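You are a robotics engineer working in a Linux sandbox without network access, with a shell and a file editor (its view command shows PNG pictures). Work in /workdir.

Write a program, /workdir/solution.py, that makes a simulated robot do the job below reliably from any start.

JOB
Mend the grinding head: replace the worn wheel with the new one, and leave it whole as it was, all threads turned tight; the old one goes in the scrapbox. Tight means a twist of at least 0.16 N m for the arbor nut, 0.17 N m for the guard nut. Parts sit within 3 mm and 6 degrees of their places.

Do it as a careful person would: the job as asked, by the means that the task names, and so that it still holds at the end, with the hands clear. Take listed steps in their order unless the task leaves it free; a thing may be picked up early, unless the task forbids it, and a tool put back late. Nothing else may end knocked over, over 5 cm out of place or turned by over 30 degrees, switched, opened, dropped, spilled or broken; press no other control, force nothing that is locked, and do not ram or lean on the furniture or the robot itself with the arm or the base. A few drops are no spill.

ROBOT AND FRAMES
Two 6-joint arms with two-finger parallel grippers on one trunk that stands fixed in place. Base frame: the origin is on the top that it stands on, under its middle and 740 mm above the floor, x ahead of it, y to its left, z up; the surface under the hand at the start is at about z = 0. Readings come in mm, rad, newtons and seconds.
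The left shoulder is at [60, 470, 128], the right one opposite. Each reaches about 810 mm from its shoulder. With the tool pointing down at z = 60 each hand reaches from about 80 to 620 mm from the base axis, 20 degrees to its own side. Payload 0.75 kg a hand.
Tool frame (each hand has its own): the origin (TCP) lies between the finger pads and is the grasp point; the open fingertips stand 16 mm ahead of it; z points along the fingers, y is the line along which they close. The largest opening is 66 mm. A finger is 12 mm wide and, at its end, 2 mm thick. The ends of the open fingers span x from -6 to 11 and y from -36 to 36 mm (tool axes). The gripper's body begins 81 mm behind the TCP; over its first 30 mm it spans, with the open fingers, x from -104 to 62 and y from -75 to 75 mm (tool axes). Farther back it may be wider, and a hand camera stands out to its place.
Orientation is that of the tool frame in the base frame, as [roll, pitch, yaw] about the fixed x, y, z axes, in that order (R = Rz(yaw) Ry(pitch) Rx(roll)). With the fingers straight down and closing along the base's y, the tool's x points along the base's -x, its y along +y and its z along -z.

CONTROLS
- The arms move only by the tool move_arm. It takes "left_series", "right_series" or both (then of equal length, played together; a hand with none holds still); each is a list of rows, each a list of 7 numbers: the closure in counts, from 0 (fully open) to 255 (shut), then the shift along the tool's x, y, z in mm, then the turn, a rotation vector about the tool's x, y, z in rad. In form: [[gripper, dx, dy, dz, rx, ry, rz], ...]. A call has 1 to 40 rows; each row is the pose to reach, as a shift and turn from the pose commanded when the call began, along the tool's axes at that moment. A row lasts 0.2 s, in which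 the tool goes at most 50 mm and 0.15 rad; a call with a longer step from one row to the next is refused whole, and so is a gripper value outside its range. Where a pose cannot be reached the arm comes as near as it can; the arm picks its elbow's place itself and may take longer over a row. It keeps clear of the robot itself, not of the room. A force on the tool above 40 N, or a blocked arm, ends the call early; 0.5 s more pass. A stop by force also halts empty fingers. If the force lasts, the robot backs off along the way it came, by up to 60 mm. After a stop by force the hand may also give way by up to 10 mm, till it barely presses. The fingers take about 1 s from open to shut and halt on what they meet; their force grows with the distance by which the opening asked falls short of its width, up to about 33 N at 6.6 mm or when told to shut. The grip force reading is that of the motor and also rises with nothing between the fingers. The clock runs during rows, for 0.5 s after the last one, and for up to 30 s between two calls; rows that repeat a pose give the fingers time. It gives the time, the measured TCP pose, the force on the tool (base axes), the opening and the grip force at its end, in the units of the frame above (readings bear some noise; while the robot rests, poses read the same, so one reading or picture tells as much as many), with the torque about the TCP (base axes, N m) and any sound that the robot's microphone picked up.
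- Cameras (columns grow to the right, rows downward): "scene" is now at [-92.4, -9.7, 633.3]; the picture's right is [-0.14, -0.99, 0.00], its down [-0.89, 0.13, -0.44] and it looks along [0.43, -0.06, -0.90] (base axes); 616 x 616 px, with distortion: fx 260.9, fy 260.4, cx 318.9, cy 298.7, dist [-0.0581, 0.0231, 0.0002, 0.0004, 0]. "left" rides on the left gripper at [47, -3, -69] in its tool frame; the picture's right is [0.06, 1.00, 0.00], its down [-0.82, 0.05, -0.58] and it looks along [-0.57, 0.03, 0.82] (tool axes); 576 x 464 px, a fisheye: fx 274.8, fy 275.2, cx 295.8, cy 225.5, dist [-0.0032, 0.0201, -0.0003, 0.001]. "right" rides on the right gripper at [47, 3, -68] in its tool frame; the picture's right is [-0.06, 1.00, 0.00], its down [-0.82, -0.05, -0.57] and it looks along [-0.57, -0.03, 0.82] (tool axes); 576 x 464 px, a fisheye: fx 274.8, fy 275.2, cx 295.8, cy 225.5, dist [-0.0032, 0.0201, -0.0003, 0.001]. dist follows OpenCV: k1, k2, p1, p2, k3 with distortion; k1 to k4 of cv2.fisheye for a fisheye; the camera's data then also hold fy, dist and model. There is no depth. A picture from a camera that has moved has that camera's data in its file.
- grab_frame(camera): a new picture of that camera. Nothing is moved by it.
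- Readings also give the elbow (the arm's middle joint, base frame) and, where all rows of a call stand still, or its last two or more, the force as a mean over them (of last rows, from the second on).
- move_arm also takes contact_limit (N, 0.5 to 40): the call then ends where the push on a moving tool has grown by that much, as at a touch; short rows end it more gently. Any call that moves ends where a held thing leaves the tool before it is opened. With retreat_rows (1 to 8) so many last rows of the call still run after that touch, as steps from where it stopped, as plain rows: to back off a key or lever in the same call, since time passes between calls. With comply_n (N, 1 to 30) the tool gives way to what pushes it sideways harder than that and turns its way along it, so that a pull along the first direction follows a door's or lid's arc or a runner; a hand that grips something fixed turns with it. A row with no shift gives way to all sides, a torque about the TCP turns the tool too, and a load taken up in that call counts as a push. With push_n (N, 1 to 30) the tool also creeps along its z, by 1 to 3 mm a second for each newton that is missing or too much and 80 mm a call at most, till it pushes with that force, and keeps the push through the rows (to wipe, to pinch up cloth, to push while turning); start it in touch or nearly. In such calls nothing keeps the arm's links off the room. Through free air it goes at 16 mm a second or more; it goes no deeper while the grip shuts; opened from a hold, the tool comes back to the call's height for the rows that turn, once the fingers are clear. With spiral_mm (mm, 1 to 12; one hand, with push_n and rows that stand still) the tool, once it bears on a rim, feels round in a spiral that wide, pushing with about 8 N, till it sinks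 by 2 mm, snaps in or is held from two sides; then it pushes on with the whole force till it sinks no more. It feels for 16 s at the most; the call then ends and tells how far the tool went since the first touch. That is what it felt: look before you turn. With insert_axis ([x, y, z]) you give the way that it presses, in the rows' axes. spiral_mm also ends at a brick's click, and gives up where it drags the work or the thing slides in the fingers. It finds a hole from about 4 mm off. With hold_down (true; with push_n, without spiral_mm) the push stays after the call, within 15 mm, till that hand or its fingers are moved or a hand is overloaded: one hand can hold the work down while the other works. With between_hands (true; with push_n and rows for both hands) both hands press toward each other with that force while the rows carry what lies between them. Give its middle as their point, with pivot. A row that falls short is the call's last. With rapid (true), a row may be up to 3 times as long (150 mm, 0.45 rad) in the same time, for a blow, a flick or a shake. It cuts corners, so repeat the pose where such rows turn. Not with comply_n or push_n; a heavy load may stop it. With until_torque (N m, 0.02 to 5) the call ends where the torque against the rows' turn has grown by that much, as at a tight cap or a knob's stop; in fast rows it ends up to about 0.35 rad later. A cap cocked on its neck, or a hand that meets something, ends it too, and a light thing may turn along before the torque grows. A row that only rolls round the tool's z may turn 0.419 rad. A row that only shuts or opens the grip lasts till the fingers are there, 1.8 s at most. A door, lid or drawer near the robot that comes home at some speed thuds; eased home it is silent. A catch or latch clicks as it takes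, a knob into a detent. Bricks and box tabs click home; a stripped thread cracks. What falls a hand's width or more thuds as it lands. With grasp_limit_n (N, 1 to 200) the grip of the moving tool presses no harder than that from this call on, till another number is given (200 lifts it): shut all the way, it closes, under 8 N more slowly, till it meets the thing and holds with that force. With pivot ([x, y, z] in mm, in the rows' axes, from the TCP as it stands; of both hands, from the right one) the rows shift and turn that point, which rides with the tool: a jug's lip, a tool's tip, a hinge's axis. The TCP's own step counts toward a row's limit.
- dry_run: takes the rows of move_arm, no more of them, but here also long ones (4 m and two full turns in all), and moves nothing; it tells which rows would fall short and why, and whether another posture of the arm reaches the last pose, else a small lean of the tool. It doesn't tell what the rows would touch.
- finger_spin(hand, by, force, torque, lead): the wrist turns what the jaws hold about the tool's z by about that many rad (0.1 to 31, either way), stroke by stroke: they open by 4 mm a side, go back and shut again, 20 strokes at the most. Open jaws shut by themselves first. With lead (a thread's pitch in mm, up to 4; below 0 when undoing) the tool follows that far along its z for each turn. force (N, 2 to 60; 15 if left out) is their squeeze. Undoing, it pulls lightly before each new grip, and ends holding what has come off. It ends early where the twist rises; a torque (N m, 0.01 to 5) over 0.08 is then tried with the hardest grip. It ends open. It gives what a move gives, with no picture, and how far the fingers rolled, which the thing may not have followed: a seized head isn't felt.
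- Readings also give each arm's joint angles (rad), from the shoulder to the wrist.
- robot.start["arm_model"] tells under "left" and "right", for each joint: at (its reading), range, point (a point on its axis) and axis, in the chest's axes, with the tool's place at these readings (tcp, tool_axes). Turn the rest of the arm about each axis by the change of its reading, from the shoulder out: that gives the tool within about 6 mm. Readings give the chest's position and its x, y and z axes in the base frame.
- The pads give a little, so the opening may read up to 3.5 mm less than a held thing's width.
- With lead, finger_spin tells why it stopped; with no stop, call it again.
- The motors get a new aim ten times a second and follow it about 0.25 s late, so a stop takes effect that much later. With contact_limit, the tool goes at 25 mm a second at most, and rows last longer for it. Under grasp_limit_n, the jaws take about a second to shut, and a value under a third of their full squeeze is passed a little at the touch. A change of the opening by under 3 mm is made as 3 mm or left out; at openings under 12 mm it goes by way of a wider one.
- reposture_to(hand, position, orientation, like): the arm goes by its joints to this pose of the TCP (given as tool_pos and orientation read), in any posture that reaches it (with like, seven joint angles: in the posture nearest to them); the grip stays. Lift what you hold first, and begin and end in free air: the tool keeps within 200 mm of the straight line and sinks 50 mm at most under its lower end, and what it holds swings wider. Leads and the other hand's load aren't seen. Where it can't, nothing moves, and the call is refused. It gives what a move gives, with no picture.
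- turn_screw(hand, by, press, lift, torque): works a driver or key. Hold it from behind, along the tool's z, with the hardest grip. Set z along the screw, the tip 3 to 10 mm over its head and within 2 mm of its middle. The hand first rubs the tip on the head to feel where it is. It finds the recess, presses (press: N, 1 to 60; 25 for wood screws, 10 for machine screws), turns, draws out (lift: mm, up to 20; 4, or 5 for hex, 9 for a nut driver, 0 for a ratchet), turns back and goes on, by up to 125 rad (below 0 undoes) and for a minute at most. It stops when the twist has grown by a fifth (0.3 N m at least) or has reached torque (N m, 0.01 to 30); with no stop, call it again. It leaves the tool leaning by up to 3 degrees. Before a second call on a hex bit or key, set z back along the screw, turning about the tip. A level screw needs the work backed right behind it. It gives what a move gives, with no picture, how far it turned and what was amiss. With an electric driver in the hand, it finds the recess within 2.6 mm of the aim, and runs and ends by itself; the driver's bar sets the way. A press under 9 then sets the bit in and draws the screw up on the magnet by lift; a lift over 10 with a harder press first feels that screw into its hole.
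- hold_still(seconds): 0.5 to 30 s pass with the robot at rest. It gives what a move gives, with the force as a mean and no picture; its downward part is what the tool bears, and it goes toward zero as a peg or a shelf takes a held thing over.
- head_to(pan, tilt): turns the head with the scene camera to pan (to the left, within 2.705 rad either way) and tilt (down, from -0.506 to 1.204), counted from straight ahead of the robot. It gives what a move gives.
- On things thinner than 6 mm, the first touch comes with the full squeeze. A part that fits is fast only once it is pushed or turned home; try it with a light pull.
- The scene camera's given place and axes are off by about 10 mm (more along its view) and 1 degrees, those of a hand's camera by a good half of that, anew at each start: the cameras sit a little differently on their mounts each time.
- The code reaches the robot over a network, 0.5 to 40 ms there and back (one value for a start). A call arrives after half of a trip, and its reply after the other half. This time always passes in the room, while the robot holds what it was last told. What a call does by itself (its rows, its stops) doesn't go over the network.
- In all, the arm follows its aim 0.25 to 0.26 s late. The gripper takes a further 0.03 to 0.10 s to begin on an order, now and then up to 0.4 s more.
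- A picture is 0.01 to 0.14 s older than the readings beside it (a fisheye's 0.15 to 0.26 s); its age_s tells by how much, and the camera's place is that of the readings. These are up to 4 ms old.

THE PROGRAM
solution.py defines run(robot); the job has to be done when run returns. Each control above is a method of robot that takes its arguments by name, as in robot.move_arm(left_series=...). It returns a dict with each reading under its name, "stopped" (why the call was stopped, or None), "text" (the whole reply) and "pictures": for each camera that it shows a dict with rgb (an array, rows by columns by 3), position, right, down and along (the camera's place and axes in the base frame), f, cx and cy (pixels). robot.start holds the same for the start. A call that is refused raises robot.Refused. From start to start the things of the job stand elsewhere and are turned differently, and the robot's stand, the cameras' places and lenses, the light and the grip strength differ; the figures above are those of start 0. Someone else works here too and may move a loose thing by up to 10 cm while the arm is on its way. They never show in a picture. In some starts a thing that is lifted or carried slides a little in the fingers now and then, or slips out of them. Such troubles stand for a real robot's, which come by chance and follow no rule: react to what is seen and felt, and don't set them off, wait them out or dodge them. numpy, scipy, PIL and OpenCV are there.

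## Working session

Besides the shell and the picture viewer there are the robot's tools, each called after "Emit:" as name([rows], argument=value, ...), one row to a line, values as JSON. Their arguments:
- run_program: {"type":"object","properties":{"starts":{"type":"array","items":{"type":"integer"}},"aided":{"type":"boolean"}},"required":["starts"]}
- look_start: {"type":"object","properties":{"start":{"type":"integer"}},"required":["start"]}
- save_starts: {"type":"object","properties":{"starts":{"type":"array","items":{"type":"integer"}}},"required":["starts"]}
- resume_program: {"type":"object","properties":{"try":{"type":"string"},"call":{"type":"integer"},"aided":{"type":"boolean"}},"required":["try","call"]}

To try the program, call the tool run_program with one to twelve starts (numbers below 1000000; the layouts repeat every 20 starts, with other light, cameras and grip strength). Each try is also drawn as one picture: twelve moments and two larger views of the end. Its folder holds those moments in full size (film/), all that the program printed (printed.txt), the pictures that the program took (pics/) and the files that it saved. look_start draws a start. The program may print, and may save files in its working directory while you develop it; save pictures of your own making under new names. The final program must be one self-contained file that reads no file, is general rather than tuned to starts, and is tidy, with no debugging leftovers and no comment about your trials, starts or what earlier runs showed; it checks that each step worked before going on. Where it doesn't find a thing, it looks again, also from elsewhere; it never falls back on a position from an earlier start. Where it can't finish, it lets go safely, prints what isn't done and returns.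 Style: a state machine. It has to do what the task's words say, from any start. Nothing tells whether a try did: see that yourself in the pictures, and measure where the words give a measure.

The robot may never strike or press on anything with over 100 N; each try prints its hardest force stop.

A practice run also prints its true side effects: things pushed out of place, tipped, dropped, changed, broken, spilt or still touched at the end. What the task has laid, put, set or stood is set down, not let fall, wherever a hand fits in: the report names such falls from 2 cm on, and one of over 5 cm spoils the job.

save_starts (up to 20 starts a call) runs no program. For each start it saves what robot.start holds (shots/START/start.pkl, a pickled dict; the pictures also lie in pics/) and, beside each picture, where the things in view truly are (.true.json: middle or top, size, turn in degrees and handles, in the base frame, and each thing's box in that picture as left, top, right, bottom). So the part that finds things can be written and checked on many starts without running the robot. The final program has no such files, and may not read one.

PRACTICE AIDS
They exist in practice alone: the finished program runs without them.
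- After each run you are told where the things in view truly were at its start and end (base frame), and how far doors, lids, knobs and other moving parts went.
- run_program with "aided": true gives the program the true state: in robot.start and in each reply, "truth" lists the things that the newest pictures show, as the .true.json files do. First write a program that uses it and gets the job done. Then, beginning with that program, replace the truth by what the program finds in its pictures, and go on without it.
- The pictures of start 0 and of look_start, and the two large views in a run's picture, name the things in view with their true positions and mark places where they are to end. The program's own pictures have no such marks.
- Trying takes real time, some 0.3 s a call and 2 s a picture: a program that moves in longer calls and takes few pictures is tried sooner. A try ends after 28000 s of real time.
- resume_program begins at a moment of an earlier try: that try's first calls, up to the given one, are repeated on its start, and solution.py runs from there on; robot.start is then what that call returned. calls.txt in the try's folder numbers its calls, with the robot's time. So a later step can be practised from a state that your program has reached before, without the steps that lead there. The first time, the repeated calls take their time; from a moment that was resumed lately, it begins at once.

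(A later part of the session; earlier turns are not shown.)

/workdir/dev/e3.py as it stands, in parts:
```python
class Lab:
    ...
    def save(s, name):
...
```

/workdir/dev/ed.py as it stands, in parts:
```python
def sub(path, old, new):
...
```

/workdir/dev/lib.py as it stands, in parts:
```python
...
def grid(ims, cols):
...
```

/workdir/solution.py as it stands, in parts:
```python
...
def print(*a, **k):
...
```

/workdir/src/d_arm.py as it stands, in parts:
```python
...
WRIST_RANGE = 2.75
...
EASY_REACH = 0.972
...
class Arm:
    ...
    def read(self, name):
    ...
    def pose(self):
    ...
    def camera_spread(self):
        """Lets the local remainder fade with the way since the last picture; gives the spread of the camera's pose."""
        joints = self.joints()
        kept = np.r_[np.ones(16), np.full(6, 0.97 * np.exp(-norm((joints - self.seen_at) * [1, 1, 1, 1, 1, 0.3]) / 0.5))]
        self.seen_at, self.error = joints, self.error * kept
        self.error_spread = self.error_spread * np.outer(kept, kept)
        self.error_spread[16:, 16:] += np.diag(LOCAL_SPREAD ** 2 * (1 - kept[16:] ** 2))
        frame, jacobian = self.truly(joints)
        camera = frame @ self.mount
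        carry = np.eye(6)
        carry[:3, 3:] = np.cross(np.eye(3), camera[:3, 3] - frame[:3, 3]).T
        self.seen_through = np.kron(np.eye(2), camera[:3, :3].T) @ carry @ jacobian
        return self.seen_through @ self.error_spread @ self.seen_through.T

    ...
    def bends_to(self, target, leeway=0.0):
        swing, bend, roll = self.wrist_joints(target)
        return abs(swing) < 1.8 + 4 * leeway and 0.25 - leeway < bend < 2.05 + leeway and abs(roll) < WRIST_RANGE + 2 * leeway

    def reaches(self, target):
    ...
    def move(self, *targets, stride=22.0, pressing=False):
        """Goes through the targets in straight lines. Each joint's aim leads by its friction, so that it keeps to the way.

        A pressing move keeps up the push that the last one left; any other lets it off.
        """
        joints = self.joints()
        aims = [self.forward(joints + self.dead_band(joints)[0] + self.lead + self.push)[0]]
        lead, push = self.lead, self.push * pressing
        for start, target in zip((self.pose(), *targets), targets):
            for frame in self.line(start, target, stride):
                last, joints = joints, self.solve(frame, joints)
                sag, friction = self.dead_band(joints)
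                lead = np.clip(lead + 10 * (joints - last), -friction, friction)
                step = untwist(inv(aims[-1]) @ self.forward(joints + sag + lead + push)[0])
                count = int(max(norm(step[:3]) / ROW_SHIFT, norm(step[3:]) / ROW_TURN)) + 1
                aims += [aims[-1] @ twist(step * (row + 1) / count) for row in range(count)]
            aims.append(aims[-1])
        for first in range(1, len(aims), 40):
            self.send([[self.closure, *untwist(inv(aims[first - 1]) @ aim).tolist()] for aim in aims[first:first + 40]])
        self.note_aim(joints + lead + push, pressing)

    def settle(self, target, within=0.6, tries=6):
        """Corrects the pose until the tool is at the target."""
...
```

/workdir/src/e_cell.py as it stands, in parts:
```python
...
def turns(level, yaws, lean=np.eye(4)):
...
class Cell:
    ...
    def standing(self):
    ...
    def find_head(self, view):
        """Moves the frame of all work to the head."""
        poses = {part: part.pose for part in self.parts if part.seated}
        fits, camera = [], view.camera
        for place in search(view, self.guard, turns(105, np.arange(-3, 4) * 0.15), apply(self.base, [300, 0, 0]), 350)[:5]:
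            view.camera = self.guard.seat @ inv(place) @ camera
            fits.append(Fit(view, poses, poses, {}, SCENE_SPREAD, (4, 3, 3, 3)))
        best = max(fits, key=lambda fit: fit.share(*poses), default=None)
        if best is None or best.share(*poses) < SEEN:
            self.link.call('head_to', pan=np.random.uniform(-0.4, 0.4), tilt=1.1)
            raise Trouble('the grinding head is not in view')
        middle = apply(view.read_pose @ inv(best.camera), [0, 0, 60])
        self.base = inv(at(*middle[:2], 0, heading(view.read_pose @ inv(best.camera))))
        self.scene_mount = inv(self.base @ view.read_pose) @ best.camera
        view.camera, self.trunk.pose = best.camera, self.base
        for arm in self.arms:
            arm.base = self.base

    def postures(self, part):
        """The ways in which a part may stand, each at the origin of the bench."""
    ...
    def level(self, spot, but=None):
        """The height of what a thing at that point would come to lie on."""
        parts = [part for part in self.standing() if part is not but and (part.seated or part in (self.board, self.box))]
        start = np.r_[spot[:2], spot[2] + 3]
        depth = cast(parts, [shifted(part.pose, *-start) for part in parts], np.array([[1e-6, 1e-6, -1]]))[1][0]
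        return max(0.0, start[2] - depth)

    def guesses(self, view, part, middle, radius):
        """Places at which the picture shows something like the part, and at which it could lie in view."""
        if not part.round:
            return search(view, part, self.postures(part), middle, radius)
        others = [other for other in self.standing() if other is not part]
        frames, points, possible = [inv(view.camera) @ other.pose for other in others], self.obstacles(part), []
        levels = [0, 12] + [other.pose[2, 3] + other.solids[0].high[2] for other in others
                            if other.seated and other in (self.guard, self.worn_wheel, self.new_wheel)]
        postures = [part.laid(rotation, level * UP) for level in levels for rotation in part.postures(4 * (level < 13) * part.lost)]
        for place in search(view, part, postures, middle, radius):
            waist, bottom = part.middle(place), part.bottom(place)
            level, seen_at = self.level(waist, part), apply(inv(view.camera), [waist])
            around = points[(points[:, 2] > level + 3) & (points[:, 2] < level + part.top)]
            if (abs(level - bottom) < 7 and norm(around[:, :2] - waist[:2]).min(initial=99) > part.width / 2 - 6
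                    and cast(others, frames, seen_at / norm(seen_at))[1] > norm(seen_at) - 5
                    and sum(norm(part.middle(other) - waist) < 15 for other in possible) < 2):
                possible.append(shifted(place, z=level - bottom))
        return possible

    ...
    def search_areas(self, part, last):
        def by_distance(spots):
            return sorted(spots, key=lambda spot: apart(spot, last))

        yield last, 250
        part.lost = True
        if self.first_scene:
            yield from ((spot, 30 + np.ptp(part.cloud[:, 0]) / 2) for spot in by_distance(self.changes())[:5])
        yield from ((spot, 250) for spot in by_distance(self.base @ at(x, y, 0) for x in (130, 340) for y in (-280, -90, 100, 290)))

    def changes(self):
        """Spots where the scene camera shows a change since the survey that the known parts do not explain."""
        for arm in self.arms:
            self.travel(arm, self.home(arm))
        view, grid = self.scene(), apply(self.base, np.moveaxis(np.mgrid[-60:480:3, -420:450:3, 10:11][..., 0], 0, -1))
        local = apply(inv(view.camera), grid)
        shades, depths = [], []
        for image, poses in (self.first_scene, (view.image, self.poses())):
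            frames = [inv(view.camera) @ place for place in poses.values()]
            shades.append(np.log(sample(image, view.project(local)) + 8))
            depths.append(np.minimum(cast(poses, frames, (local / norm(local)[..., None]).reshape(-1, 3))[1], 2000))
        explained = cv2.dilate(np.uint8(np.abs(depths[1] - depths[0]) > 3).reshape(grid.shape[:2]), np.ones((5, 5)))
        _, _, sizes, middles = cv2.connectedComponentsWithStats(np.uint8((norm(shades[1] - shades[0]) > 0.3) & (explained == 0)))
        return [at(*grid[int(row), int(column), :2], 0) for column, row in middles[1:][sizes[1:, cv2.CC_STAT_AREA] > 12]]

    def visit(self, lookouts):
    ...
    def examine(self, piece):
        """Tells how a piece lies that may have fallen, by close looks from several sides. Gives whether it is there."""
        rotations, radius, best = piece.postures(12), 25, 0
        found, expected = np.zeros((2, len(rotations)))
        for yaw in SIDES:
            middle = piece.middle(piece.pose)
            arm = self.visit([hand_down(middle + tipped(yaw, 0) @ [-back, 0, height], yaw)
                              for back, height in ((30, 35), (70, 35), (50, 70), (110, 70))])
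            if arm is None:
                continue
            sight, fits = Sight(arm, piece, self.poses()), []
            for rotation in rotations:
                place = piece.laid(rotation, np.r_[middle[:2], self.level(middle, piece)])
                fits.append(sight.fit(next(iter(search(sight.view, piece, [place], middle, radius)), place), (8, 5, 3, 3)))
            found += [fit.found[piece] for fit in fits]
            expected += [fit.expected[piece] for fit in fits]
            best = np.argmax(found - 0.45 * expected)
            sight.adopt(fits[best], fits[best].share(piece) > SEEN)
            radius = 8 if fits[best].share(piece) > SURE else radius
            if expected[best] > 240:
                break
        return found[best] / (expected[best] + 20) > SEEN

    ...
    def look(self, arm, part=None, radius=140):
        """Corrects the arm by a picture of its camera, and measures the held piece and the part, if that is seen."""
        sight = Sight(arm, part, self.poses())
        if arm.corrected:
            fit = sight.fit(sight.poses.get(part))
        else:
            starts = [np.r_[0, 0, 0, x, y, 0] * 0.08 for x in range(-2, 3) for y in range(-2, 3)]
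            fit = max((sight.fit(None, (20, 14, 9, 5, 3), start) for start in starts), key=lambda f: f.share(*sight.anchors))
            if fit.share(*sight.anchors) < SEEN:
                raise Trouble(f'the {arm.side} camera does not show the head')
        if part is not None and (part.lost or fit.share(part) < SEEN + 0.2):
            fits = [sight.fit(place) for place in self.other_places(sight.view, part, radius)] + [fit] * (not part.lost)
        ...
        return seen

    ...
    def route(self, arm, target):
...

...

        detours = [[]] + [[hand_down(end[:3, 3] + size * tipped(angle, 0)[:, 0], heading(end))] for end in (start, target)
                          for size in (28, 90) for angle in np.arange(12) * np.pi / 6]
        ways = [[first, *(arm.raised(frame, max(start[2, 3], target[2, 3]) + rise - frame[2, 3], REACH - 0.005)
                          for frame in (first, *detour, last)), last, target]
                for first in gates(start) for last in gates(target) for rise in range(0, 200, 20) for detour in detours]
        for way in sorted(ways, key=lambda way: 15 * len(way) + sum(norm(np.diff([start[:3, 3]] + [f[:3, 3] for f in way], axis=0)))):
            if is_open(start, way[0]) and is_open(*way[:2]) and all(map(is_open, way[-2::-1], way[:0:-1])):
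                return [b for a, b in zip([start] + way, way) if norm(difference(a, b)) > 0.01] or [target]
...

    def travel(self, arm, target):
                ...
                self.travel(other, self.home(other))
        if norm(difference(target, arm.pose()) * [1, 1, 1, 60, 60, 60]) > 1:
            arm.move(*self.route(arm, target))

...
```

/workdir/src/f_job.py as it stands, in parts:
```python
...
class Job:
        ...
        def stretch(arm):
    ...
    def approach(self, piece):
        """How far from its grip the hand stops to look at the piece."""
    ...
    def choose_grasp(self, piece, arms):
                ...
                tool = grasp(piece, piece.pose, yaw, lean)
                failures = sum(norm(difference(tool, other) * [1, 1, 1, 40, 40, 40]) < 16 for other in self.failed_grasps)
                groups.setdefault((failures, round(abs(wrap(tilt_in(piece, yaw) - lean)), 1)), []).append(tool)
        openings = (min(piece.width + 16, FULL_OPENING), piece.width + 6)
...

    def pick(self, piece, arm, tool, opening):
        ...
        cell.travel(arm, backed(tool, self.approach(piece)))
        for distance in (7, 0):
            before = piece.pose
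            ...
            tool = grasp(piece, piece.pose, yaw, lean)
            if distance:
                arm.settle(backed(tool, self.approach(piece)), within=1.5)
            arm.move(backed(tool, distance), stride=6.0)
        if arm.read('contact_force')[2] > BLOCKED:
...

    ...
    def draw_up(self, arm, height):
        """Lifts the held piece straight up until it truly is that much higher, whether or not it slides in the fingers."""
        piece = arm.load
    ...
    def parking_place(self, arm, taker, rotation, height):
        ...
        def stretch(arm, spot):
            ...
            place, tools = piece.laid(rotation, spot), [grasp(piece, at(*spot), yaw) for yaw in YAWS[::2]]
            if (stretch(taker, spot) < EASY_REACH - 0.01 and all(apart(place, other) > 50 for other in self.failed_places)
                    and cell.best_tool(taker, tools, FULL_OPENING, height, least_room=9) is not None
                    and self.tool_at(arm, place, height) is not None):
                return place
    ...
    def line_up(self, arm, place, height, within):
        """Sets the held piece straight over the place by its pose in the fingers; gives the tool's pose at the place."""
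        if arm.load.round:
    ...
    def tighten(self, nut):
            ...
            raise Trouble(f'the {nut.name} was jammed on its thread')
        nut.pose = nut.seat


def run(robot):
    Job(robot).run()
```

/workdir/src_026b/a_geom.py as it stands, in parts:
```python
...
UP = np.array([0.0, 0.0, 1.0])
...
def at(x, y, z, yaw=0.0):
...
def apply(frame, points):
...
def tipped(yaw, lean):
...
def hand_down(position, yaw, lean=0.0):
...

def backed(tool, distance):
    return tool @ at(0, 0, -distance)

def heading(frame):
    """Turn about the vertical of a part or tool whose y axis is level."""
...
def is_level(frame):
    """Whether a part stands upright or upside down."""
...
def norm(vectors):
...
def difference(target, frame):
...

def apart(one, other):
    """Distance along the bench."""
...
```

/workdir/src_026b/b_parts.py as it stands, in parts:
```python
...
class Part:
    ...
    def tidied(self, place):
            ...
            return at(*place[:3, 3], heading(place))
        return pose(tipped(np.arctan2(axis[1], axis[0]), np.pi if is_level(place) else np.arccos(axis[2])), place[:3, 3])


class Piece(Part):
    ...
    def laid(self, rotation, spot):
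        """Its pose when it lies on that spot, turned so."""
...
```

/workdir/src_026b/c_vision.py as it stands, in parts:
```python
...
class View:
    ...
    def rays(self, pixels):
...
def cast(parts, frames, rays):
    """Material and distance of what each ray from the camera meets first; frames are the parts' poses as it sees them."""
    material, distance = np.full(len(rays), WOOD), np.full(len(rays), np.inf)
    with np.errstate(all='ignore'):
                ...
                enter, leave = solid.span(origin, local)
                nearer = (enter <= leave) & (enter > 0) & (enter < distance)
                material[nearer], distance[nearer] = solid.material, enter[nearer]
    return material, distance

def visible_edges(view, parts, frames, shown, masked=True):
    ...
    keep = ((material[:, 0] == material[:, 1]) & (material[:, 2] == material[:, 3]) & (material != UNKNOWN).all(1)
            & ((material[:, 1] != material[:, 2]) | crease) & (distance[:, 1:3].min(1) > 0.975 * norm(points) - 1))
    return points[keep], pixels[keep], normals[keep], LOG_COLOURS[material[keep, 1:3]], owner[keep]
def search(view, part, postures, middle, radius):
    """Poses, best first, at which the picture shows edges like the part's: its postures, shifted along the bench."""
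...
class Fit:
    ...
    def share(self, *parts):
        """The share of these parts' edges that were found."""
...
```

```bash
cd /workdir; cat > dev/e4.py <<'E'
exec(open('/workdir/dev/ed.py').read())
sub('b_parts.py', """        return pose(tipped(np.arctan2(axis[1], axis[0]), np.pi if is_level(place) else np.arccos(axis[2])), place[:3, 3])
""", """        lean = np.pi if is_level(place) else np.arccos(axis[2])
        return pose(tipped(np.arctan2(axis[1], axis[0]), lean), place[:3, 3])
""")
sub('c_vision.py', '"""Material and distance of what each ray from the camera meets first; frames are the parts\' poses as it sees them."""', '"""Material and distance of what each ray meets first; frames are the parts\' poses in the frame of the rays."""')
sub('d_arm.py', """        kept = np.r_[np.ones(16), np.full(6, 0.97 * np.exp(-norm((joints - self.seen_at) * [1, 1, 1, 1, 1, 0.3]) / 0.5))]
""", """        way = norm((joints - self.seen_at) * [1, 1, 1, 1, 1, 0.3])
        kept = np.r_[np.ones(16), np.full(6, 0.97 * np.exp(-way / 0.5))]
""")
sub('d_arm.py', """        return abs(swing) < 1.8 + 4 * leeway and 0.25 - leeway < bend < 2.05 + leeway and abs(roll) < WRIST_RANGE + 2 * leeway
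""", """        return (abs(swing) < 1.8 + 4 * leeway and 0.25 - leeway < bend < 2.05 + leeway
                and abs(roll) < WRIST_RANGE + 2 * leeway)
""")
sub('d_arm.py', "Each joint's aim leads by its friction, so that it keeps to the way.", "Each joint's aim leads by its friction, to keep to the way.")
sub('e_cell.py', """        fits, camera = [], view.camera
        for place in search(view, self.guard, turns(105, np.arange(-3, 4) * 0.15), apply(self.base, [300, 0, 0]), 350)[:5]:
""", """        fits, camera, postures = [], view.camera, turns(self.guard.seat[2, 3], np.arange(-3, 4) * 0.15)
        for place in search(view, self.guard, postures, apply(self.base, [300, 0, 0]), 350)[:5]:
""")
sub('e_cell.py', """        parts = [part for part in self.standing() if part is not but and (part.seated or part in (self.board, self.box))]
""", """        parts = [part for part in self.standing()
                 if part is not but and (part.seated or part in (self.board, self.box))]
""")
sub('e_cell.py', """        postures = [part.laid(rotation, level * UP) for level in levels for rotation in part.postures(4 * (level < 13) * part.lost)]
""", """        postures = [part.laid(rotation, level * UP) for level in levels
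                    for rotation in part.postures(4 if part.lost and level < 13 else 0)]
""")
sub('e_cell.py', """        yield from ((spot, 250) for spot in by_distance(self.base @ at(x, y, 0) for x in (130, 340) for y in (-280, -90, 100, 290)))
""", """        grid = [self.base @ at(x, y, 0) for x in (130, 340) for y in (-280, -90, 100, 290)]
        yield from ((spot, 250) for spot in by_distance(grid))
""")
sub('e_cell.py', """        _, _, sizes, middles = cv2.connectedComponentsWithStats(np.uint8((norm(shades[1] - shades[0]) > 0.3) & (explained == 0)))
        return [at(*grid[int(row), int(column), :2], 0) for column, row in middles[1:][sizes[1:, cv2.CC_STAT_AREA] > 12]]
""", """        changed = np.uint8((norm(shades[1] - shades[0]) > 0.3) & (explained == 0))
        _, _, sizes, middles = cv2.connectedComponentsWithStats(changed)
        large = sizes[1:, cv2.CC_STAT_AREA] > 12
        return [at(*grid[int(row), int(column), :2], 0) for column, row in middles[1:][large]]
""")
sub('e_cell.py', """                fits.append(sight.fit(next(iter(search(sight.view, piece, [place], middle, radius)), place), (8, 5, 3, 3)))
""", """                places = search(sight.view, piece, [place], middle, radius) or [place]
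                fits.append(sight.fit(places[0], (8, 5, 3, 3)))
""")
sub('e_cell.py', """            fit = max((sight.fit(None, (20, 14, 9, 5, 3), start) for start in starts), key=lambda f: f.share(*sight.anchors))
""", """            fits = [sight.fit(None, (20, 14, 9, 5, 3), start) for start in starts]
            fit = max(fits, key=lambda f: f.share(*sight.anchors))
""")
sub('e_cell.py', """        detours = [[]] + [[hand_down(end[:3, 3] + size * tipped(angle, 0)[:, 0], heading(end))] for end in (start, target)
                          for size in (28, 90) for angle in np.arange(12) * np.pi / 6]
""", """        def length(way):
            return 15 * len(way) + sum(norm(np.diff([frame[:3, 3] for frame in (start, *way)], axis=0)))

        detours = [[]] + [[hand_down(end[:3, 3] + size * tipped(angle, 0)[:, 0], heading(end))]
                          for end in (start, target) for size in (28, 90) for angle in np.arange(12) * np.pi / 6]
""")
sub('e_cell.py', """        for way in sorted(ways, key=lambda way: 15 * len(way) + sum(norm(np.diff([start[:3, 3]] + [f[:3, 3] for f in way], axis=0)))):
""", """        for way in sorted(ways, key=length):
""")
sub('f_job.py', """                failures = sum(norm(difference(tool, other) * [1, 1, 1, 40, 40, 40]) < 16 for other in self.failed_grasps)
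""", """                failures = sum(distance(tool, other) < 20 for other in self.failed_grasps)
""")
sub('e_cell.py', "        if norm(difference(target, arm.pose()) * [1, 1, 1, 60, 60, 60]) > 1:", "        if distance(target, arm.pose()) > 1:")
sub('a_geom.py', '''def apart(one, other):''', '''def distance(one, other):
    """Between two poses, with a turn counted as the way of a point 55 mm from its axis."""
    return norm(difference(one, other) * [1, 1, 1, 55, 55, 55])


def apart(one, other):''')
sub('a_geom.py', "def backed(tool, distance):\n    return tool @ at(0, 0, -distance)", "def backed(tool, way):\n    return tool @ at(0, 0, -way)")
sub('f_job.py', "Lifts the held piece straight up until it truly is that much higher, whether or not it slides in the fingers.", "Lifts the held piece until it truly is that much higher, whether or not it slides in the fingers.")
sub('f_job.py', """            if (stretch(taker, spot) < EASY_REACH - 0.01 and all(apart(place, other) > 50 for other in self.failed_places)
""", """            if (stretch(taker, spot) < EASY_REACH - 0.01
                    and all(apart(place, other) > 50 for other in self.failed_places)
""")
sub('f_job.py', "Sets the held piece straight over the place by its pose in the fingers; gives the tool's pose at the place.", "Sets the held piece over the place by its pose in the fingers; gives the tool's pose at the place.")
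sub('f_job.py', """        for distance in (7, 0):""", """        for short in (7, 0):""")
sub('f_job.py', """            if distance:
                arm.settle(backed(tool, self.approach(piece)), within=1.5)
            arm.move(backed(tool, distance), stride=6.0)""", """            if short:
                arm.settle(backed(tool, self.approach(piece)), within=1.5)
            arm.move(backed(tool, short), stride=6.0)""")
sub('f_job.py', """        nut.pose = nut.seat


def run""", """        nut.pose = nut.seat
        print(f'The {nut.name} holds {twist_held:.2f} N m.')


def run""")
E
python3 dev/e4.py; sed -i 's/material, distance = /material, depth = /; s/(enter < distance)/(enter < depth)/; s/material\[nearer\], distance\[nearer\]/material[nearer], depth[nearer]/; s/return material, distance/return material, depth/; s/(distance\[:, 1:3\]/(depth[:, 1:3]/' src/c_vision.py; grep -n "distance" src/*.py | cut -c1-150; awk 'length > 120 {print FILENAME": "$0}' src/*.py; cat src/*.py > solution.py; python3 -c "import solution"; python3 dev/t27.py 2>&1 | tail -4; wc solution.py
```

```text
src/a_geom.py:109:def distance(one, other):
src/c_vision.py:145:    """Material and distance of what each ray meets first; frames are the parts' poses in the frame of the rays."""
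src/e_cell.py:230:        def by_distance(spots):
src/e_cell.py:236:            yield from ((spot, 30 + np.ptp(part.cloud[:, 0]) / 2) for spot in by_distance(self.changes())[:5])
src/e_cell.py:238:        yield from ((spot, 250) for spot in by_distance(grid))
src/e_cell.py:406:        if distance(target, arm.pose()) > 1:
src/f_job.py:191:                failures = sum(distance(tool, other) < 20 for other in self.failed_grasps)
[(0, [3.9, 1.7, 0.3]), (1, [2.5, 3.3, 0.8]), (2, [3.2, 2.7, 0.8]), (3, [2.2, 2.5, 1.2]), (4, [1.9, 1.7, 0.6]), (5, [4.4, 2.9, 1.5]), (6, [3.0, 2.7, 1.3]), (7, [2.4, 1.1, 0.5]), (8, [3.5, 2.2, 2.3]), (9, [2.6, 2.7, 1.4]), (10, [4.0, 3.5, 4.0]), (11, [2.8, 1.9, 1.0]), (12, [2.1, 2.8, 2.4]), (13, [3.1, 2.2, 0.2]), (14, [2.8, 2.7, 0.7]), (15, [2.1, 2.3, 1.3]), (16, [2.2, 1.5, 1.3]), (17, [3.2, 2.3, 1.4]), (18, [1.8, 2.3, 0.2]), (19, [3.7, 3.1, 1.6])]
 1790 10479 89514 solution.py
```

Emit:
run_program(starts=[100,103,105,108,109,111,113,114,115,116,118,119])

```text
start 100: the program ran to its end; ended at 1308 s after 736 calls; force stops 0; side effects: none; picture: runs/029_start100/film.png
truly, at the start (base frame, mm): wheel guard middle [255.0, 65.0, 90.0], turned -90.0 degrees; new wheel middle [133.0, -8.0, 10.0], turned 102.0 degrees; guard nut middle [255.0, 139.0, 118.0], turned -90.0 degrees; guard nut middle [255.0, -9.0, 118.0], turned -90.0 degrees; worn wheel middle [255.0, 65.0, 55.0], turned -90.0 degrees; scrapbox top [221.0, -203.0, 4.0], turned -104.0 degrees; guard rest middle [341.0, 315.0, 42.0], turned -90.0 degrees; guard board middle [305.0, 315.0, 9.0], turned -90.0 degrees; scrapbox middle [221.0, -203.0, 18.0], turned -104.0 degrees; wheel change leaflet middle [560.0, 46.0, 133.0], turned -91.0 degrees
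truly, at the end (base frame, mm): wheel guard middle [255.0, 64.0, 90.0], turned -90.0 degrees; new wheel middle [255.0, 65.0, 55.0], turned 102.0 degrees; outer flange middle [255.0, 65.0, 70.0], turned -108.0 degrees; arbor nut middle [255.0, 65.0, 84.0], turned -124.0 degrees; guard nut middle [255.0, 139.0, 118.0], turned -11.0 degrees; guard nut middle [255.0, -9.0, 119.0], turned 109.0 degrees; worn wheel middle [223.0, -203.0, 14.0], turned 156.0 degrees; scrapbox top [221.0, -203.0, 4.0], turned -104.0 degrees; guard rest middle [341.0, 315.0, 42.0], turned -90.0 degrees; guard board middle [305.0, 315.0, 9.0], turned -90.0 degrees; scrapbox middle [221.0, -203.0, 18.0], turned -104.0 degrees
The arbor nut holds 0.32 N m.
The right guard nut holds 0.36 N m.
The left guard nut holds 0.34 N m.
The right guard nut holds 0.35 N m.
The left guard nut holds 0.36 N m.
The new wheel is on, the nuts are tight and the worn wheel is in the scrapbox.

start 103: the program ran to its end; ended at 1312 s after 759 calls; force stops 0; side effects: none; picture: runs/029_start103/film.png
truly, at the start (base frame, mm): wheel guard middle [255.0, 65.0, 90.0], turned -90.0 degrees; new wheel middle [233.0, -215.0, 10.0], turned -67.0 degrees; guard nut middle [255.0, 139.0, 118.0], turned -90.0 degrees; guard nut middle [255.0, -9.0, 118.0], turned -90.0 degrees; worn wheel middle [255.0, 65.0, 55.0], turned -90.0 degrees; scrapbox top [390.0, -175.0, 4.0], turned -87.0 degrees; guard rest middle [341.0, 315.0, 42.0], turned -90.0 degrees; guard board middle [305.0, 315.0, 9.0], turned -90.0 degrees; scrapbox middle [390.0, -175.0, 18.0], turned -87.0 degrees; wheel change leaflet middle [593.0, -3.0, 133.0], turned -91.0 degrees
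truly, at the end (base frame, mm): wheel guard middle [256.0, 64.0, 90.0], turned -90.0 degrees; new wheel middle [255.0, 65.0, 55.0], turned -77.0 degrees; outer flange middle [255.0, 65.0, 70.0], turned -81.0 degrees; arbor nut middle [255.0, 65.0, 84.0], turned -51.0 degrees; guard nut middle [255.0, 139.0, 118.0], turned 77.0 degrees; guard nut middle [255.0, -9.0, 119.0], turned -6.0 degrees; worn wheel middle [389.0, -174.0, 14.0], turned 153.0 degrees; scrapbox top [390.0, -175.0, 4.0], turned -87.0 degrees; guard rest middle [341.0, 315.0, 42.0], turned -90.0 degrees; guard board middle [305.0, 315.0, 9.0], turned -90.0 degrees; scrapbox middle [390.0, -175.0, 18.0], turned -87.0 degrees
The arbor nut holds 0.34 N m.
The right guard nut holds 0.31 N m.
The left guard nut holds 0.39 N m.
The right guard nut holds 0.37 N m.
The left guard nut holds 0.36 N m.
The new wheel is on, the nuts are tight and the worn wheel is in the scrapbox.

start 105: the program ran to its end; ended at 1216 s after 678 calls; force stops 0; side effects: none; picture: runs/029_start105/film.png
truly, at the start (base frame, mm): wheel guard middle [255.0, -35.0, 90.0], turned -90.0 degrees; new wheel middle [164.0, -45.0, 10.0], turned 168.0 degrees; guard nut middle [255.0, 39.0, 118.0], turned -90.0 degrees; guard nut middle [255.0, -109.0, 118.0], turned -90.0 degrees; worn wheel middle [255.0, -35.0, 55.0], turned -90.0 degrees; scrapbox top [192.0, -233.0, 4.0], turned 71.0 degrees; guard rest middle [341.0, 215.0, 42.0], turned -90.0 degrees; scrapbox middle [192.0, -233.0, 18.0], turned 71.0 degrees; guard board middle [305.0, 215.0, 9.0], turned -90.0 degrees; wheel change leaflet middle [601.0, -125.0, 133.0], turned -84.0 degrees
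truly, at the end (base frame, mm): wheel guard middle [255.0, -36.0, 90.0], turned -90.0 degrees; new wheel middle [255.0, -35.0, 55.0], turned 118.0 degrees; outer flange middle [255.0, -35.0, 70.0], turned -163.0 degrees; arbor nut middle [255.0, -35.0, 84.0], turned -130.0 degrees; guard nut middle [255.0, 39.0, 118.0], turned -161.0 degrees; guard nut middle [255.0, -109.0, 119.0], turned 13.0 degrees; worn wheel middle [193.0, -234.0, 14.0], turned -108.0 degrees; scrapbox top [192.0, -233.0, 4.0], turned 71.0 degrees; guard rest middle [341.0, 215.0, 42.0], turned -90.0 degrees; scrapbox middle [192.0, -233.0, 18.0], turned 71.0 degrees; guard board middle [305.0, 215.0, 9.0], turned -90.0 degrees
The arbor nut holds 0.37 N m.
The right guard nut holds 0.35 N m.
The left guard nut holds 0.31 N m.
The right guard nut holds 0.37 N m.
The left guard nut holds 0.38 N m.
The new wheel is on, the nuts are tight and the worn wheel is in the scrapbox.

start 108: the program ran to its end; ended at 1405 s after 788 calls; force stops 0; side effects: none; picture: runs/029_start108/film.png
truly, at the start (base frame, mm): wheel guard middle [255.0, 65.0, 90.0], turned -90.0 degrees; new wheel middle [360.0, -25.0, 10.0], turned 170.0 degrees; guard nut middle [255.0, 139.0, 118.0], turned -90.0 degrees; guard nut middle [255.0, -9.0, 118.0], turned -90.0 degrees; worn wheel middle [255.0, 65.0, 55.0], turned -90.0 degrees; scrapbox top [303.0, -166.0, 4.0], turned -131.0 degrees; scrapbox middle [303.0, -166.0, 18.0], turned -131.0 degrees; guard rest middle [341.0, 315.0, 42.0], turned -90.0 degrees; wheel change leaflet middle [532.0, -47.0, 133.0], turned -97.0 degrees; guard board middle [305.0, 315.0, 9.0], turned -90.0 degrees
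truly, at the end (base frame, mm): wheel guard middle [255.0, 64.0, 90.0], turned -90.0 degrees; new wheel middle [255.0, 65.0, 55.0], turned -160.0 degrees; outer flange middle [255.0, 65.0, 70.0], turned -13.0 degrees; guard nut middle [255.0, 139.0, 119.0], turned -59.0 degrees; guard nut middle [255.0, -9.0, 119.0], turned 131.0 degrees; worn wheel middle [303.0, -164.0, 14.0], turned 143.0 degrees; scrapbox top [303.0, -166.0, 4.0], turned -131.0 degrees; guard rest middle [341.0, 315.0, 42.0], turned -90.0 degrees; guard board middle [305.0, 315.0, 9.0], turned -90.0 degrees; scrapbox middle [303.0, -166.0, 18.0], turned -131.0 degrees
worn wheel in the scrapbox: the worn wheel slipped out of the fingers
The arbor nut holds 0.54 N m.
The right guard nut holds 0.36 N m.
The left guard nut holds 0.25 N m.
The right guard nut holds 0.35 N m.
The left guard nut holds 0.28 N m.
The new wheel is on, the nuts are tight and the worn wheel is in the scrapbox.

start 109: the program ran to its end; ended at 1299 s after 758 calls; force stops 0; side effects: none; picture: runs/029_start109/film.png
truly, at the start (base frame, mm): wheel guard middle [255.0, 65.0, 90.0], turned -90.0 degrees; new wheel middle [304.0, -85.0, 10.0], turned 15.0 degrees; guard nut middle [255.0, 139.0, 118.0], turned -90.0 degrees; guard nut middle [255.0, -9.0, 118.0], turned -90.0 degrees; worn wheel middle [255.0, 65.0, 55.0], turned -90.0 degrees; scrapbox top [136.0, -180.0, 4.0], turned -73.0 degrees; guard rest middle [341.0, 315.0, 42.0], turned -90.0 degrees; guard board middle [305.0, 315.0, 9.0], turned -90.0 degrees; scrapbox middle [136.0, -180.0, 18.0], turned -73.0 degrees; wheel change leaflet middle [567.0, -24.0, 133.0], turned -98.0 degrees
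truly, at the end (base frame, mm): wheel guard middle [256.0, 64.0, 90.0], turned -90.0 degrees; new wheel middle [255.0, 65.0, 55.0], turned 25.0 degrees; outer flange middle [255.0, 65.0, 70.0], turned -95.0 degrees; guard nut middle [255.0, 139.0, 118.0], turned -178.0 degrees; guard nut middle [255.0, -9.0, 119.0], turned -153.0 degrees; worn wheel middle [134.0, -180.0, 14.0], turned 59.0 degrees; scrapbox top [136.0, -180.0, 4.0], turned -73.0 degrees; guard rest middle [342.0, 314.0, 42.0], turned -90.0 degrees; guard board middle [306.0, 314.0, 9.0], turned -90.0 degrees; scrapbox middle [136.0, -180.0, 18.0], turned -73.0 degrees
The arbor nut holds 0.35 N m.
The right guard nut holds 0.29 N m.
The left guard nut holds 0.27 N m.
The right guard nut holds 0.34 N m.
The left guard nut holds 0.29 N m.
The new wheel is on, the nuts are tight and the worn wheel is in the scrapbox.

start 111: the program ran to its end; ended at 1311 s after 719 calls; force stops 0; side effects: none; picture: runs/029_start111/film.png
truly, at the start (base frame, mm): wheel guard middle [255.0, 15.0, 90.0], turned -90.0 degrees; new wheel middle [257.0, -162.0, 10.0], turned -136.0 degrees; guard nut middle [255.0, 89.0, 118.0], turned -90.0 degrees; guard nut middle [255.0, -59.0, 118.0], turned -90.0 degrees; worn wheel middle [255.0, 15.0, 55.0], turned -90.0 degrees; scrapbox top [258.0, -303.0, 4.0], turned -74.0 degrees; wheel change leaflet middle [504.0, -93.0, 133.0], turned -105.0 degrees; guard rest middle [341.0, 265.0, 42.0], turned -90.0 degrees; scrapbox middle [258.0, -303.0, 18.0], turned -74.0 degrees; guard board middle [305.0, 265.0, 9.0], turned -90.0 degrees
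truly, at the end (base frame, mm): wheel guard middle [255.0, 15.0, 90.0], turned -90.0 degrees; new wheel middle [255.0, 15.0, 55.0], turned -136.0 degrees; outer flange middle [255.0, 15.0, 70.0], turned -177.0 degrees; guard nut middle [255.0, 89.0, 118.0], turned 80.0 degrees; guard nut middle [255.0, -59.0, 119.0], turned -33.0 degrees; worn wheel middle [259.0, -303.0, 14.0], turned -125.0 degrees; scrapbox top [258.0, -303.0, 4.0], turned -74.0 degrees; scrapbox middle [258.0, -303.0, 18.0], turned -74.0 degrees; guard rest middle [341.0, 265.0, 42.0], turned -90.0 degrees; guard board middle [305.0, 265.0, 9.0], turned -90.0 degrees; wheel change leaflet middle [504.0, -93.0, 133.0], turned -105.0 degrees
arbor nut on: the arbor nut slipped out of the fingers
The arbor nut holds 0.37 N m.
The right guard nut holds 0.25 N m.
The left guard nut holds 0.37 N m.
The right guard nut holds 0.35 N m.
The left guard nut holds 0.39 N m.
The new wheel is on, the nuts are tight and the worn wheel is in the scrapbox.

start 113: the program ran to its end; ended at 1360 s after 802 calls; force stops 0; side effects: none; picture: runs/029_start113/film.png
truly, at the start (base frame, mm): wheel guard middle [255.0, 65.0, 90.0], turned -90.0 degrees; new wheel middle [142.0, -56.0, 10.0], turned 175.0 degrees; guard nut middle [255.0, 139.0, 118.0], turned -90.0 degrees; guard nut middle [255.0, -9.0, 118.0], turned -90.0 degrees; worn wheel middle [255.0, 65.0, 55.0], turned -90.0 degrees; scrapbox top [311.0, -250.0, 4.0], turned -60.0 degrees; wheel change leaflet middle [512.0, -27.0, 133.0], turned -91.0 degrees; guard rest middle [341.0, 315.0, 42.0], turned -90.0 degrees; guard board middle [305.0, 315.0, 9.0], turned -90.0 degrees; scrapbox middle [311.0, -250.0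, 18.0], turned -60.0 degrees
truly, at the end (base frame, mm): wheel guard middle [254.0, 66.0, 90.0], turned -90.0 degrees; new wheel middle [255.0, 65.0, 55.0], turned 154.0 degrees; outer flange middle [255.0, 65.0, 70.0], turned -88.0 degrees; guard nut middle [255.0, 139.0, 118.0], turned 135.0 degrees; guard nut middle [255.0, -9.0, 119.0], turned 39.0 degrees; worn wheel middle [311.0, -250.0, 14.0], turned -161.0 degrees; scrapbox top [311.0, -250.0, 4.0], turned -60.0 degrees; guard rest middle [341.0, 315.0, 42.0], turned -90.0 degrees; guard board middle [305.0, 315.0, 9.0], turned -90.0 degrees; scrapbox middle [311.0, -250.0, 18.0], turned -60.0 degrees
The arbor nut holds 0.34 N m.
The right guard nut holds 0.36 N m.
The left guard nut holds 0.37 N m.
The right guard nut holds 0.39 N m.
The left guard nut holds 0.34 N m.
The new wheel is on, the nuts are tight and the worn wheel is in the scrapbox.

start 114: the program ran to its end; ended at 1284 s after 766 calls; force stops 0; side effects: none; picture: runs/029_start114/film.png
truly, at the start (base frame, mm): wheel guard middle [255.0, 65.0, 90.0], turned -90.0 degrees; new wheel middle [113.0, -35.0, 10.0], turned -141.0 degrees; guard nut middle [255.0, 139.0, 118.0], turned -90.0 degrees; guard nut middle [255.0, -9.0, 118.0], turned -90.0 degrees; worn wheel middle [255.0, 65.0, 55.0], turned -90.0 degrees; scrapbox top [192.0, -226.0, 4.0], turned -157.0 degrees; guard rest middle [341.0, 315.0, 42.0], turned -90.0 degrees; guard board middle [305.0, 315.0, 9.0], turned -90.0 degrees; scrapbox middle [192.0, -226.0, 18.0], turned -157.0 degrees; wheel change leaflet middle [594.0, -58.0, 133.0], turned -91.0 degrees
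truly, at the end (base frame, mm): wheel guard middle [254.0, 66.0, 90.0], turned -90.0 degrees; new wheel middle [255.0, 65.0, 55.0], turned -131.0 degrees; outer flange middle [255.0, 65.0, 70.0], turned -87.0 degrees; guard nut middle [255.0, 139.0, 118.0], turned 93.0 degrees; guard nut middle [255.0, -9.0, 119.0], turned -144.0 degrees; worn wheel middle [190.0, -227.0, 14.0], turned -179.0 degrees; scrapbox top [190.0, -228.0, 4.0], turned -157.0 degrees; guard rest middle [341.0, 315.0, 42.0], turned -90.0 degrees; guard board middle [305.0, 315.0, 9.0], turned -90.0 degrees; scrapbox middle [190.0, -228.0, 18.0], turned -157.0 degrees
The arbor nut holds 0.34 N m.
The right guard nut holds 0.40 N m.
The left guard nut holds 0.30 N m.
The right guard nut holds 0.32 N m.
The left guard nut holds 0.34 N m.
The new wheel is on, the nuts are tight and the worn wheel is in the scrapbox.

start 115: the program ran to its end; ended at 1222 s after 710 calls; force stops 0; side effects: none; picture: runs/029_start115/film.png
truly, at the start (base frame, mm): wheel guard middle [205.0, 15.0, 90.0], turned -90.0 degrees; new wheel middle [290.0, -139.0, 10.0], turned -13.0 degrees; guard nut middle [205.0, 89.0, 118.0], turned -90.0 degrees; guard nut middle [205.0, -59.0, 118.0], turned -90.0 degrees; worn wheel middle [205.0, 15.0, 55.0], turned -90.0 degrees; scrapbox top [216.0, -280.0, 4.0], turned -69.0 degrees; guard rest middle [291.0, 265.0, 42.0], turned -90.0 degrees; guard board middle [255.0, 265.0, 9.0], turned -90.0 degrees; scrapbox middle [216.0, -280.0, 18.0], turned -69.0 degrees; wheel change leaflet middle [536.0, -67.0, 133.0], turned -83.0 degrees
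truly, at the end (base frame, mm): wheel guard middle [204.0, 14.0, 90.0], turned -90.0 degrees; new wheel middle [205.0, 15.0, 55.0], turned -33.0 degrees; guard nut middle [205.0, 89.0, 118.0], turned -115.0 degrees; guard nut middle [205.0, -59.0, 119.0], turned -105.0 degrees; worn wheel middle [217.0, -279.0, 14.0], turned -118.0 degrees; scrapbox top [216.0, -280.0, 4.0], turned -69.0 degrees; guard rest middle [291.0, 265.0, 42.0], turned -90.0 degrees; guard board middle [255.0, 265.0, 9.0], turned -90.0 degrees; scrapbox middle [216.0, -280.0, 18.0], turned -69.0 degrees
The arbor nut holds 0.53 N m.
The right guard nut holds 0.35 N m.
The left guard nut holds 0.35 N m.
The right guard nut holds 0.36 N m.
The left guard nut holds 0.36 N m.
The new wheel is on, the nuts are tight and the worn wheel is in the scrapbox.

start 116: the program ran to its end; ended at 1735 s after 927 calls; force stops 1, the hardest at 40 N; side effects: none; picture: runs/029_start116/film.png
truly, at the start (base frame, mm): wheel guard middle [255.0, 65.0, 90.0], turned -90.0 degrees; new wheel middle [372.0, 33.0, 10.0], turned -177.0 degrees; guard nut middle [255.0, 139.0, 118.0], turned -90.0 degrees; guard nut middle [255.0, -9.0, 118.0], turned -90.0 degrees; worn wheel middle [255.0, 65.0, 55.0], turned -90.0 degrees; scrapbox top [144.0, -143.0, 4.0], turned 53.0 degrees; guard rest middle [341.0, 315.0, 42.0], turned -90.0 degrees; guard board middle [305.0, 315.0, 9.0], turned -90.0 degrees; scrapbox middle [144.0, -143.0, 18.0], turned 53.0 degrees; wheel change leaflet middle [540.0, 71.0, 133.0], turned -90.0 degrees
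truly, at the end (base frame, mm): wheel guard middle [255.0, 66.0, 90.0], turned -90.0 degrees; new wheel middle [255.0, 65.0, 55.0], turned -178.0 degrees; outer flange middle [255.0, 65.0, 70.0], turned -73.0 degrees; guard nut middle [255.0, 139.0, 119.0], turned -11.0 degrees; guard nut middle [255.0, -9.0, 119.0], turned 140.0 degrees; worn wheel middle [144.0, -143.0, 14.0], turned -148.0 degrees; scrapbox top [144.0, -143.0, 4.0], turned 53.0 degrees; guard rest middle [341.0, 315.0, 42.0], turned -90.0 degrees; guard board middle [305.0, 315.0, 9.0], turned -90.0 degrees; scrapbox middle [144.0, -143.0, 18.0], turned 53.0 degrees
flange off: the flange slipped out of the fingers
flange off: the left arm was stopped: stopped in row 2 (left hand): the force on the tool passed its limit at 40 N (the readings are from after the stop); the commanded pose is now the measured one
The arbor nut holds 0.34 N m.
The right guard nut holds 0.36 N m.
The left guard nut holds 0.34 N m.
The right guard nut holds 0.32 N m.
The left guard nut holds 0.37 N m.
The new wheel is on, the nuts are tight and the worn wheel is in the scrapbox.

start 118: the program ran to its end; ended at 1326 s after 761 calls; force stops 0; side effects: none; picture: runs/029_start118/film.png
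truly, at the start (base frame, mm): wheel guard middle [255.0, 15.0, 90.0], turned -90.0 degrees; new wheel middle [139.0, -56.0, 10.0], turned -94.0 degrees; guard nut middle [255.0, 89.0, 118.0], turned -90.0 degrees; guard nut middle [255.0, -59.0, 118.0], turned -90.0 degrees; worn wheel middle [255.0, 15.0, 55.0], turned -90.0 degrees; scrapbox top [299.0, -226.0, 4.0], turned 66.0 degrees; guard rest middle [341.0, 265.0, 42.0], turned -90.0 degrees; scrapbox middle [299.0, -226.0, 18.0], turned 66.0 degrees; guard board middle [305.0, 265.0, 9.0], turned -90.0 degrees; wheel change leaflet middle [576.0, -79.0, 133.0], turned -89.0 degrees
truly, at the end (base frame, mm): wheel guard middle [256.0, 16.0, 90.0], turned -90.0 degrees; new wheel middle [255.0, 15.0, 55.0], turned -105.0 degrees; outer flange middle [255.0, 15.0, 70.0], turned -70.0 degrees; guard nut middle [255.0, 89.0, 118.0], turned 138.0 degrees; guard nut middle [255.0, -59.0, 119.0], turned 72.0 degrees; worn wheel middle [300.0, -224.0, 14.0], turned -121.0 degrees; scrapbox top [299.0, -226.0, 4.0], turned 66.0 degrees; guard rest middle [341.0, 265.0, 42.0], turned -90.0 degrees; guard board middle [305.0, 265.0, 9.0], turned -90.0 degrees; scrapbox middle [299.0, -226.0, 18.0], turned 66.0 degrees
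worn wheel in the scrapbox: the worn wheel slipped out of the fingers
The arbor nut holds 0.43 N m.
The right guard nut holds 0.47 N m.
The left guard nut holds 0.40 N m.
The right guard nut holds 0.31 N m.
The left guard nut holds 0.36 N m.
The new wheel is on, the nuts are tight and the worn wheel is in the scrapbox.

start 119: the program ran to its end; ended at 1404 s after 769 calls; force stops 0; side effects: none; picture: runs/029_start119/film.png
truly, at the start (base frame, mm): wheel guard middle [255.0, 65.0, 90.0], turned -90.0 degrees; new wheel middle [274.0, -120.0, 10.0], turned -158.0 degrees; guard nut middle [255.0, 139.0, 118.0], turned -90.0 degrees; guard nut middle [255.0, -9.0, 118.0], turned -90.0 degrees; worn wheel middle [255.0, 65.0, 55.0], turned -90.0 degrees; scrapbox top [242.0, -263.0, 4.0], turned -120.0 degrees; guard rest middle [341.0, 315.0, 42.0], turned -90.0 degrees; scrapbox middle [242.0, -263.0, 18.0], turned -120.0 degrees; guard board middle [305.0, 315.0, 9.0], turned -90.0 degrees; wheel change leaflet middle [555.0, 65.0, 133.0], turned -96.0 degrees
truly, at the end (base frame, mm): wheel guard middle [254.0, 64.0, 90.0], turned -90.0 degrees; new wheel middle [255.0, 65.0, 55.0], turned -119.0 degrees; guard nut middle [255.0, 139.0, 118.0], turned -57.0 degrees; guard nut middle [255.0, -9.0, 119.0], turned -130.0 degrees; worn wheel middle [243.0, -262.0, 14.0], turned 111.0 degrees; scrapbox top [242.0, -263.0, 4.0], turned -120.0 degrees; guard rest middle [341.0, 315.0, 42.0], turned -90.0 degrees; guard board middle [305.0, 315.0, 9.0], turned -90.0 degrees; scrapbox middle [242.0, -263.0, 18.0], turned -120.0 degrees
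The arbor nut holds 0.40 N m.
The right guard nut holds 0.35 N m.
The left guard nut holds 0.28 N m.
The right guard nut holds 0.37 N m.
The left guard nut holds 0.28 N m.
The new wheel is on, the nuts are tight and the worn wheel is in the scrapbox.
```

```bash
cd /workdir; cp solution.py dev/solution_029.py; cp -r src src_029; ls runs/029_start116 runs/029_start116/film | head -30; python3 -c "
from PIL import Image
im = Image.open('runs/029_start116/film.png'); print(im.size); im.thumbnail((1400, 1400)); im.convert('RGB').save('view/a.jpg', quality=88)"; head -c 600 runs/029_start116/calls.txt; grep -n "stopp" runs/029_start116/calls.txt | grep -v "torque grew" | cut -c1-220 | head
```

```text
runs/029_start116:
calls.txt
film
film.png
pics
printed.txt
solution.py

runs/029_start116/film:
00_0s.png
01_68s.png
02_118s.png
03_172s.png
04_286s.png
05_441s.png
06_655s.png
07_809s.png
08_1003s.png
09_1170s.png
10_1445s.png
11_1735s.png
(1280, 1000)
1 3.6 s move_arm
2 4.7 s move_arm
3 4.8 s grab_frame
4 9.5 s move_arm
5 10.7 s move_arm
6 10.7 s grab_frame
7 10.8 s grab_frame
8 30.3 s move_arm
9 30.3 s grab_frame
10 39.2 s move_arm
11 39.2 s grab_frame
12 40.9 s move_arm
13 47.7 s move_arm
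14 47.7 s grab_frame
15 49.6 s move_arm
16 50.5 s move_arm
17 52.3 s move_arm
18 52.3 s grab_frame
19 54.2 s move_arm
20 55.2 s move_arm
21 56.1 s move_arm
22 57.0 s move_arm
23 58.0 s move_arm
24 58.9 s move_arm
25 60.4 s move_arm
26 64.2 s move_arm
27 68.1 s move_arm
28 69.0 s move_arm
29 70.3 s move_arm
30 74.1 s move_arm
31 78.0 s move_arm
32 78.9 s 
```

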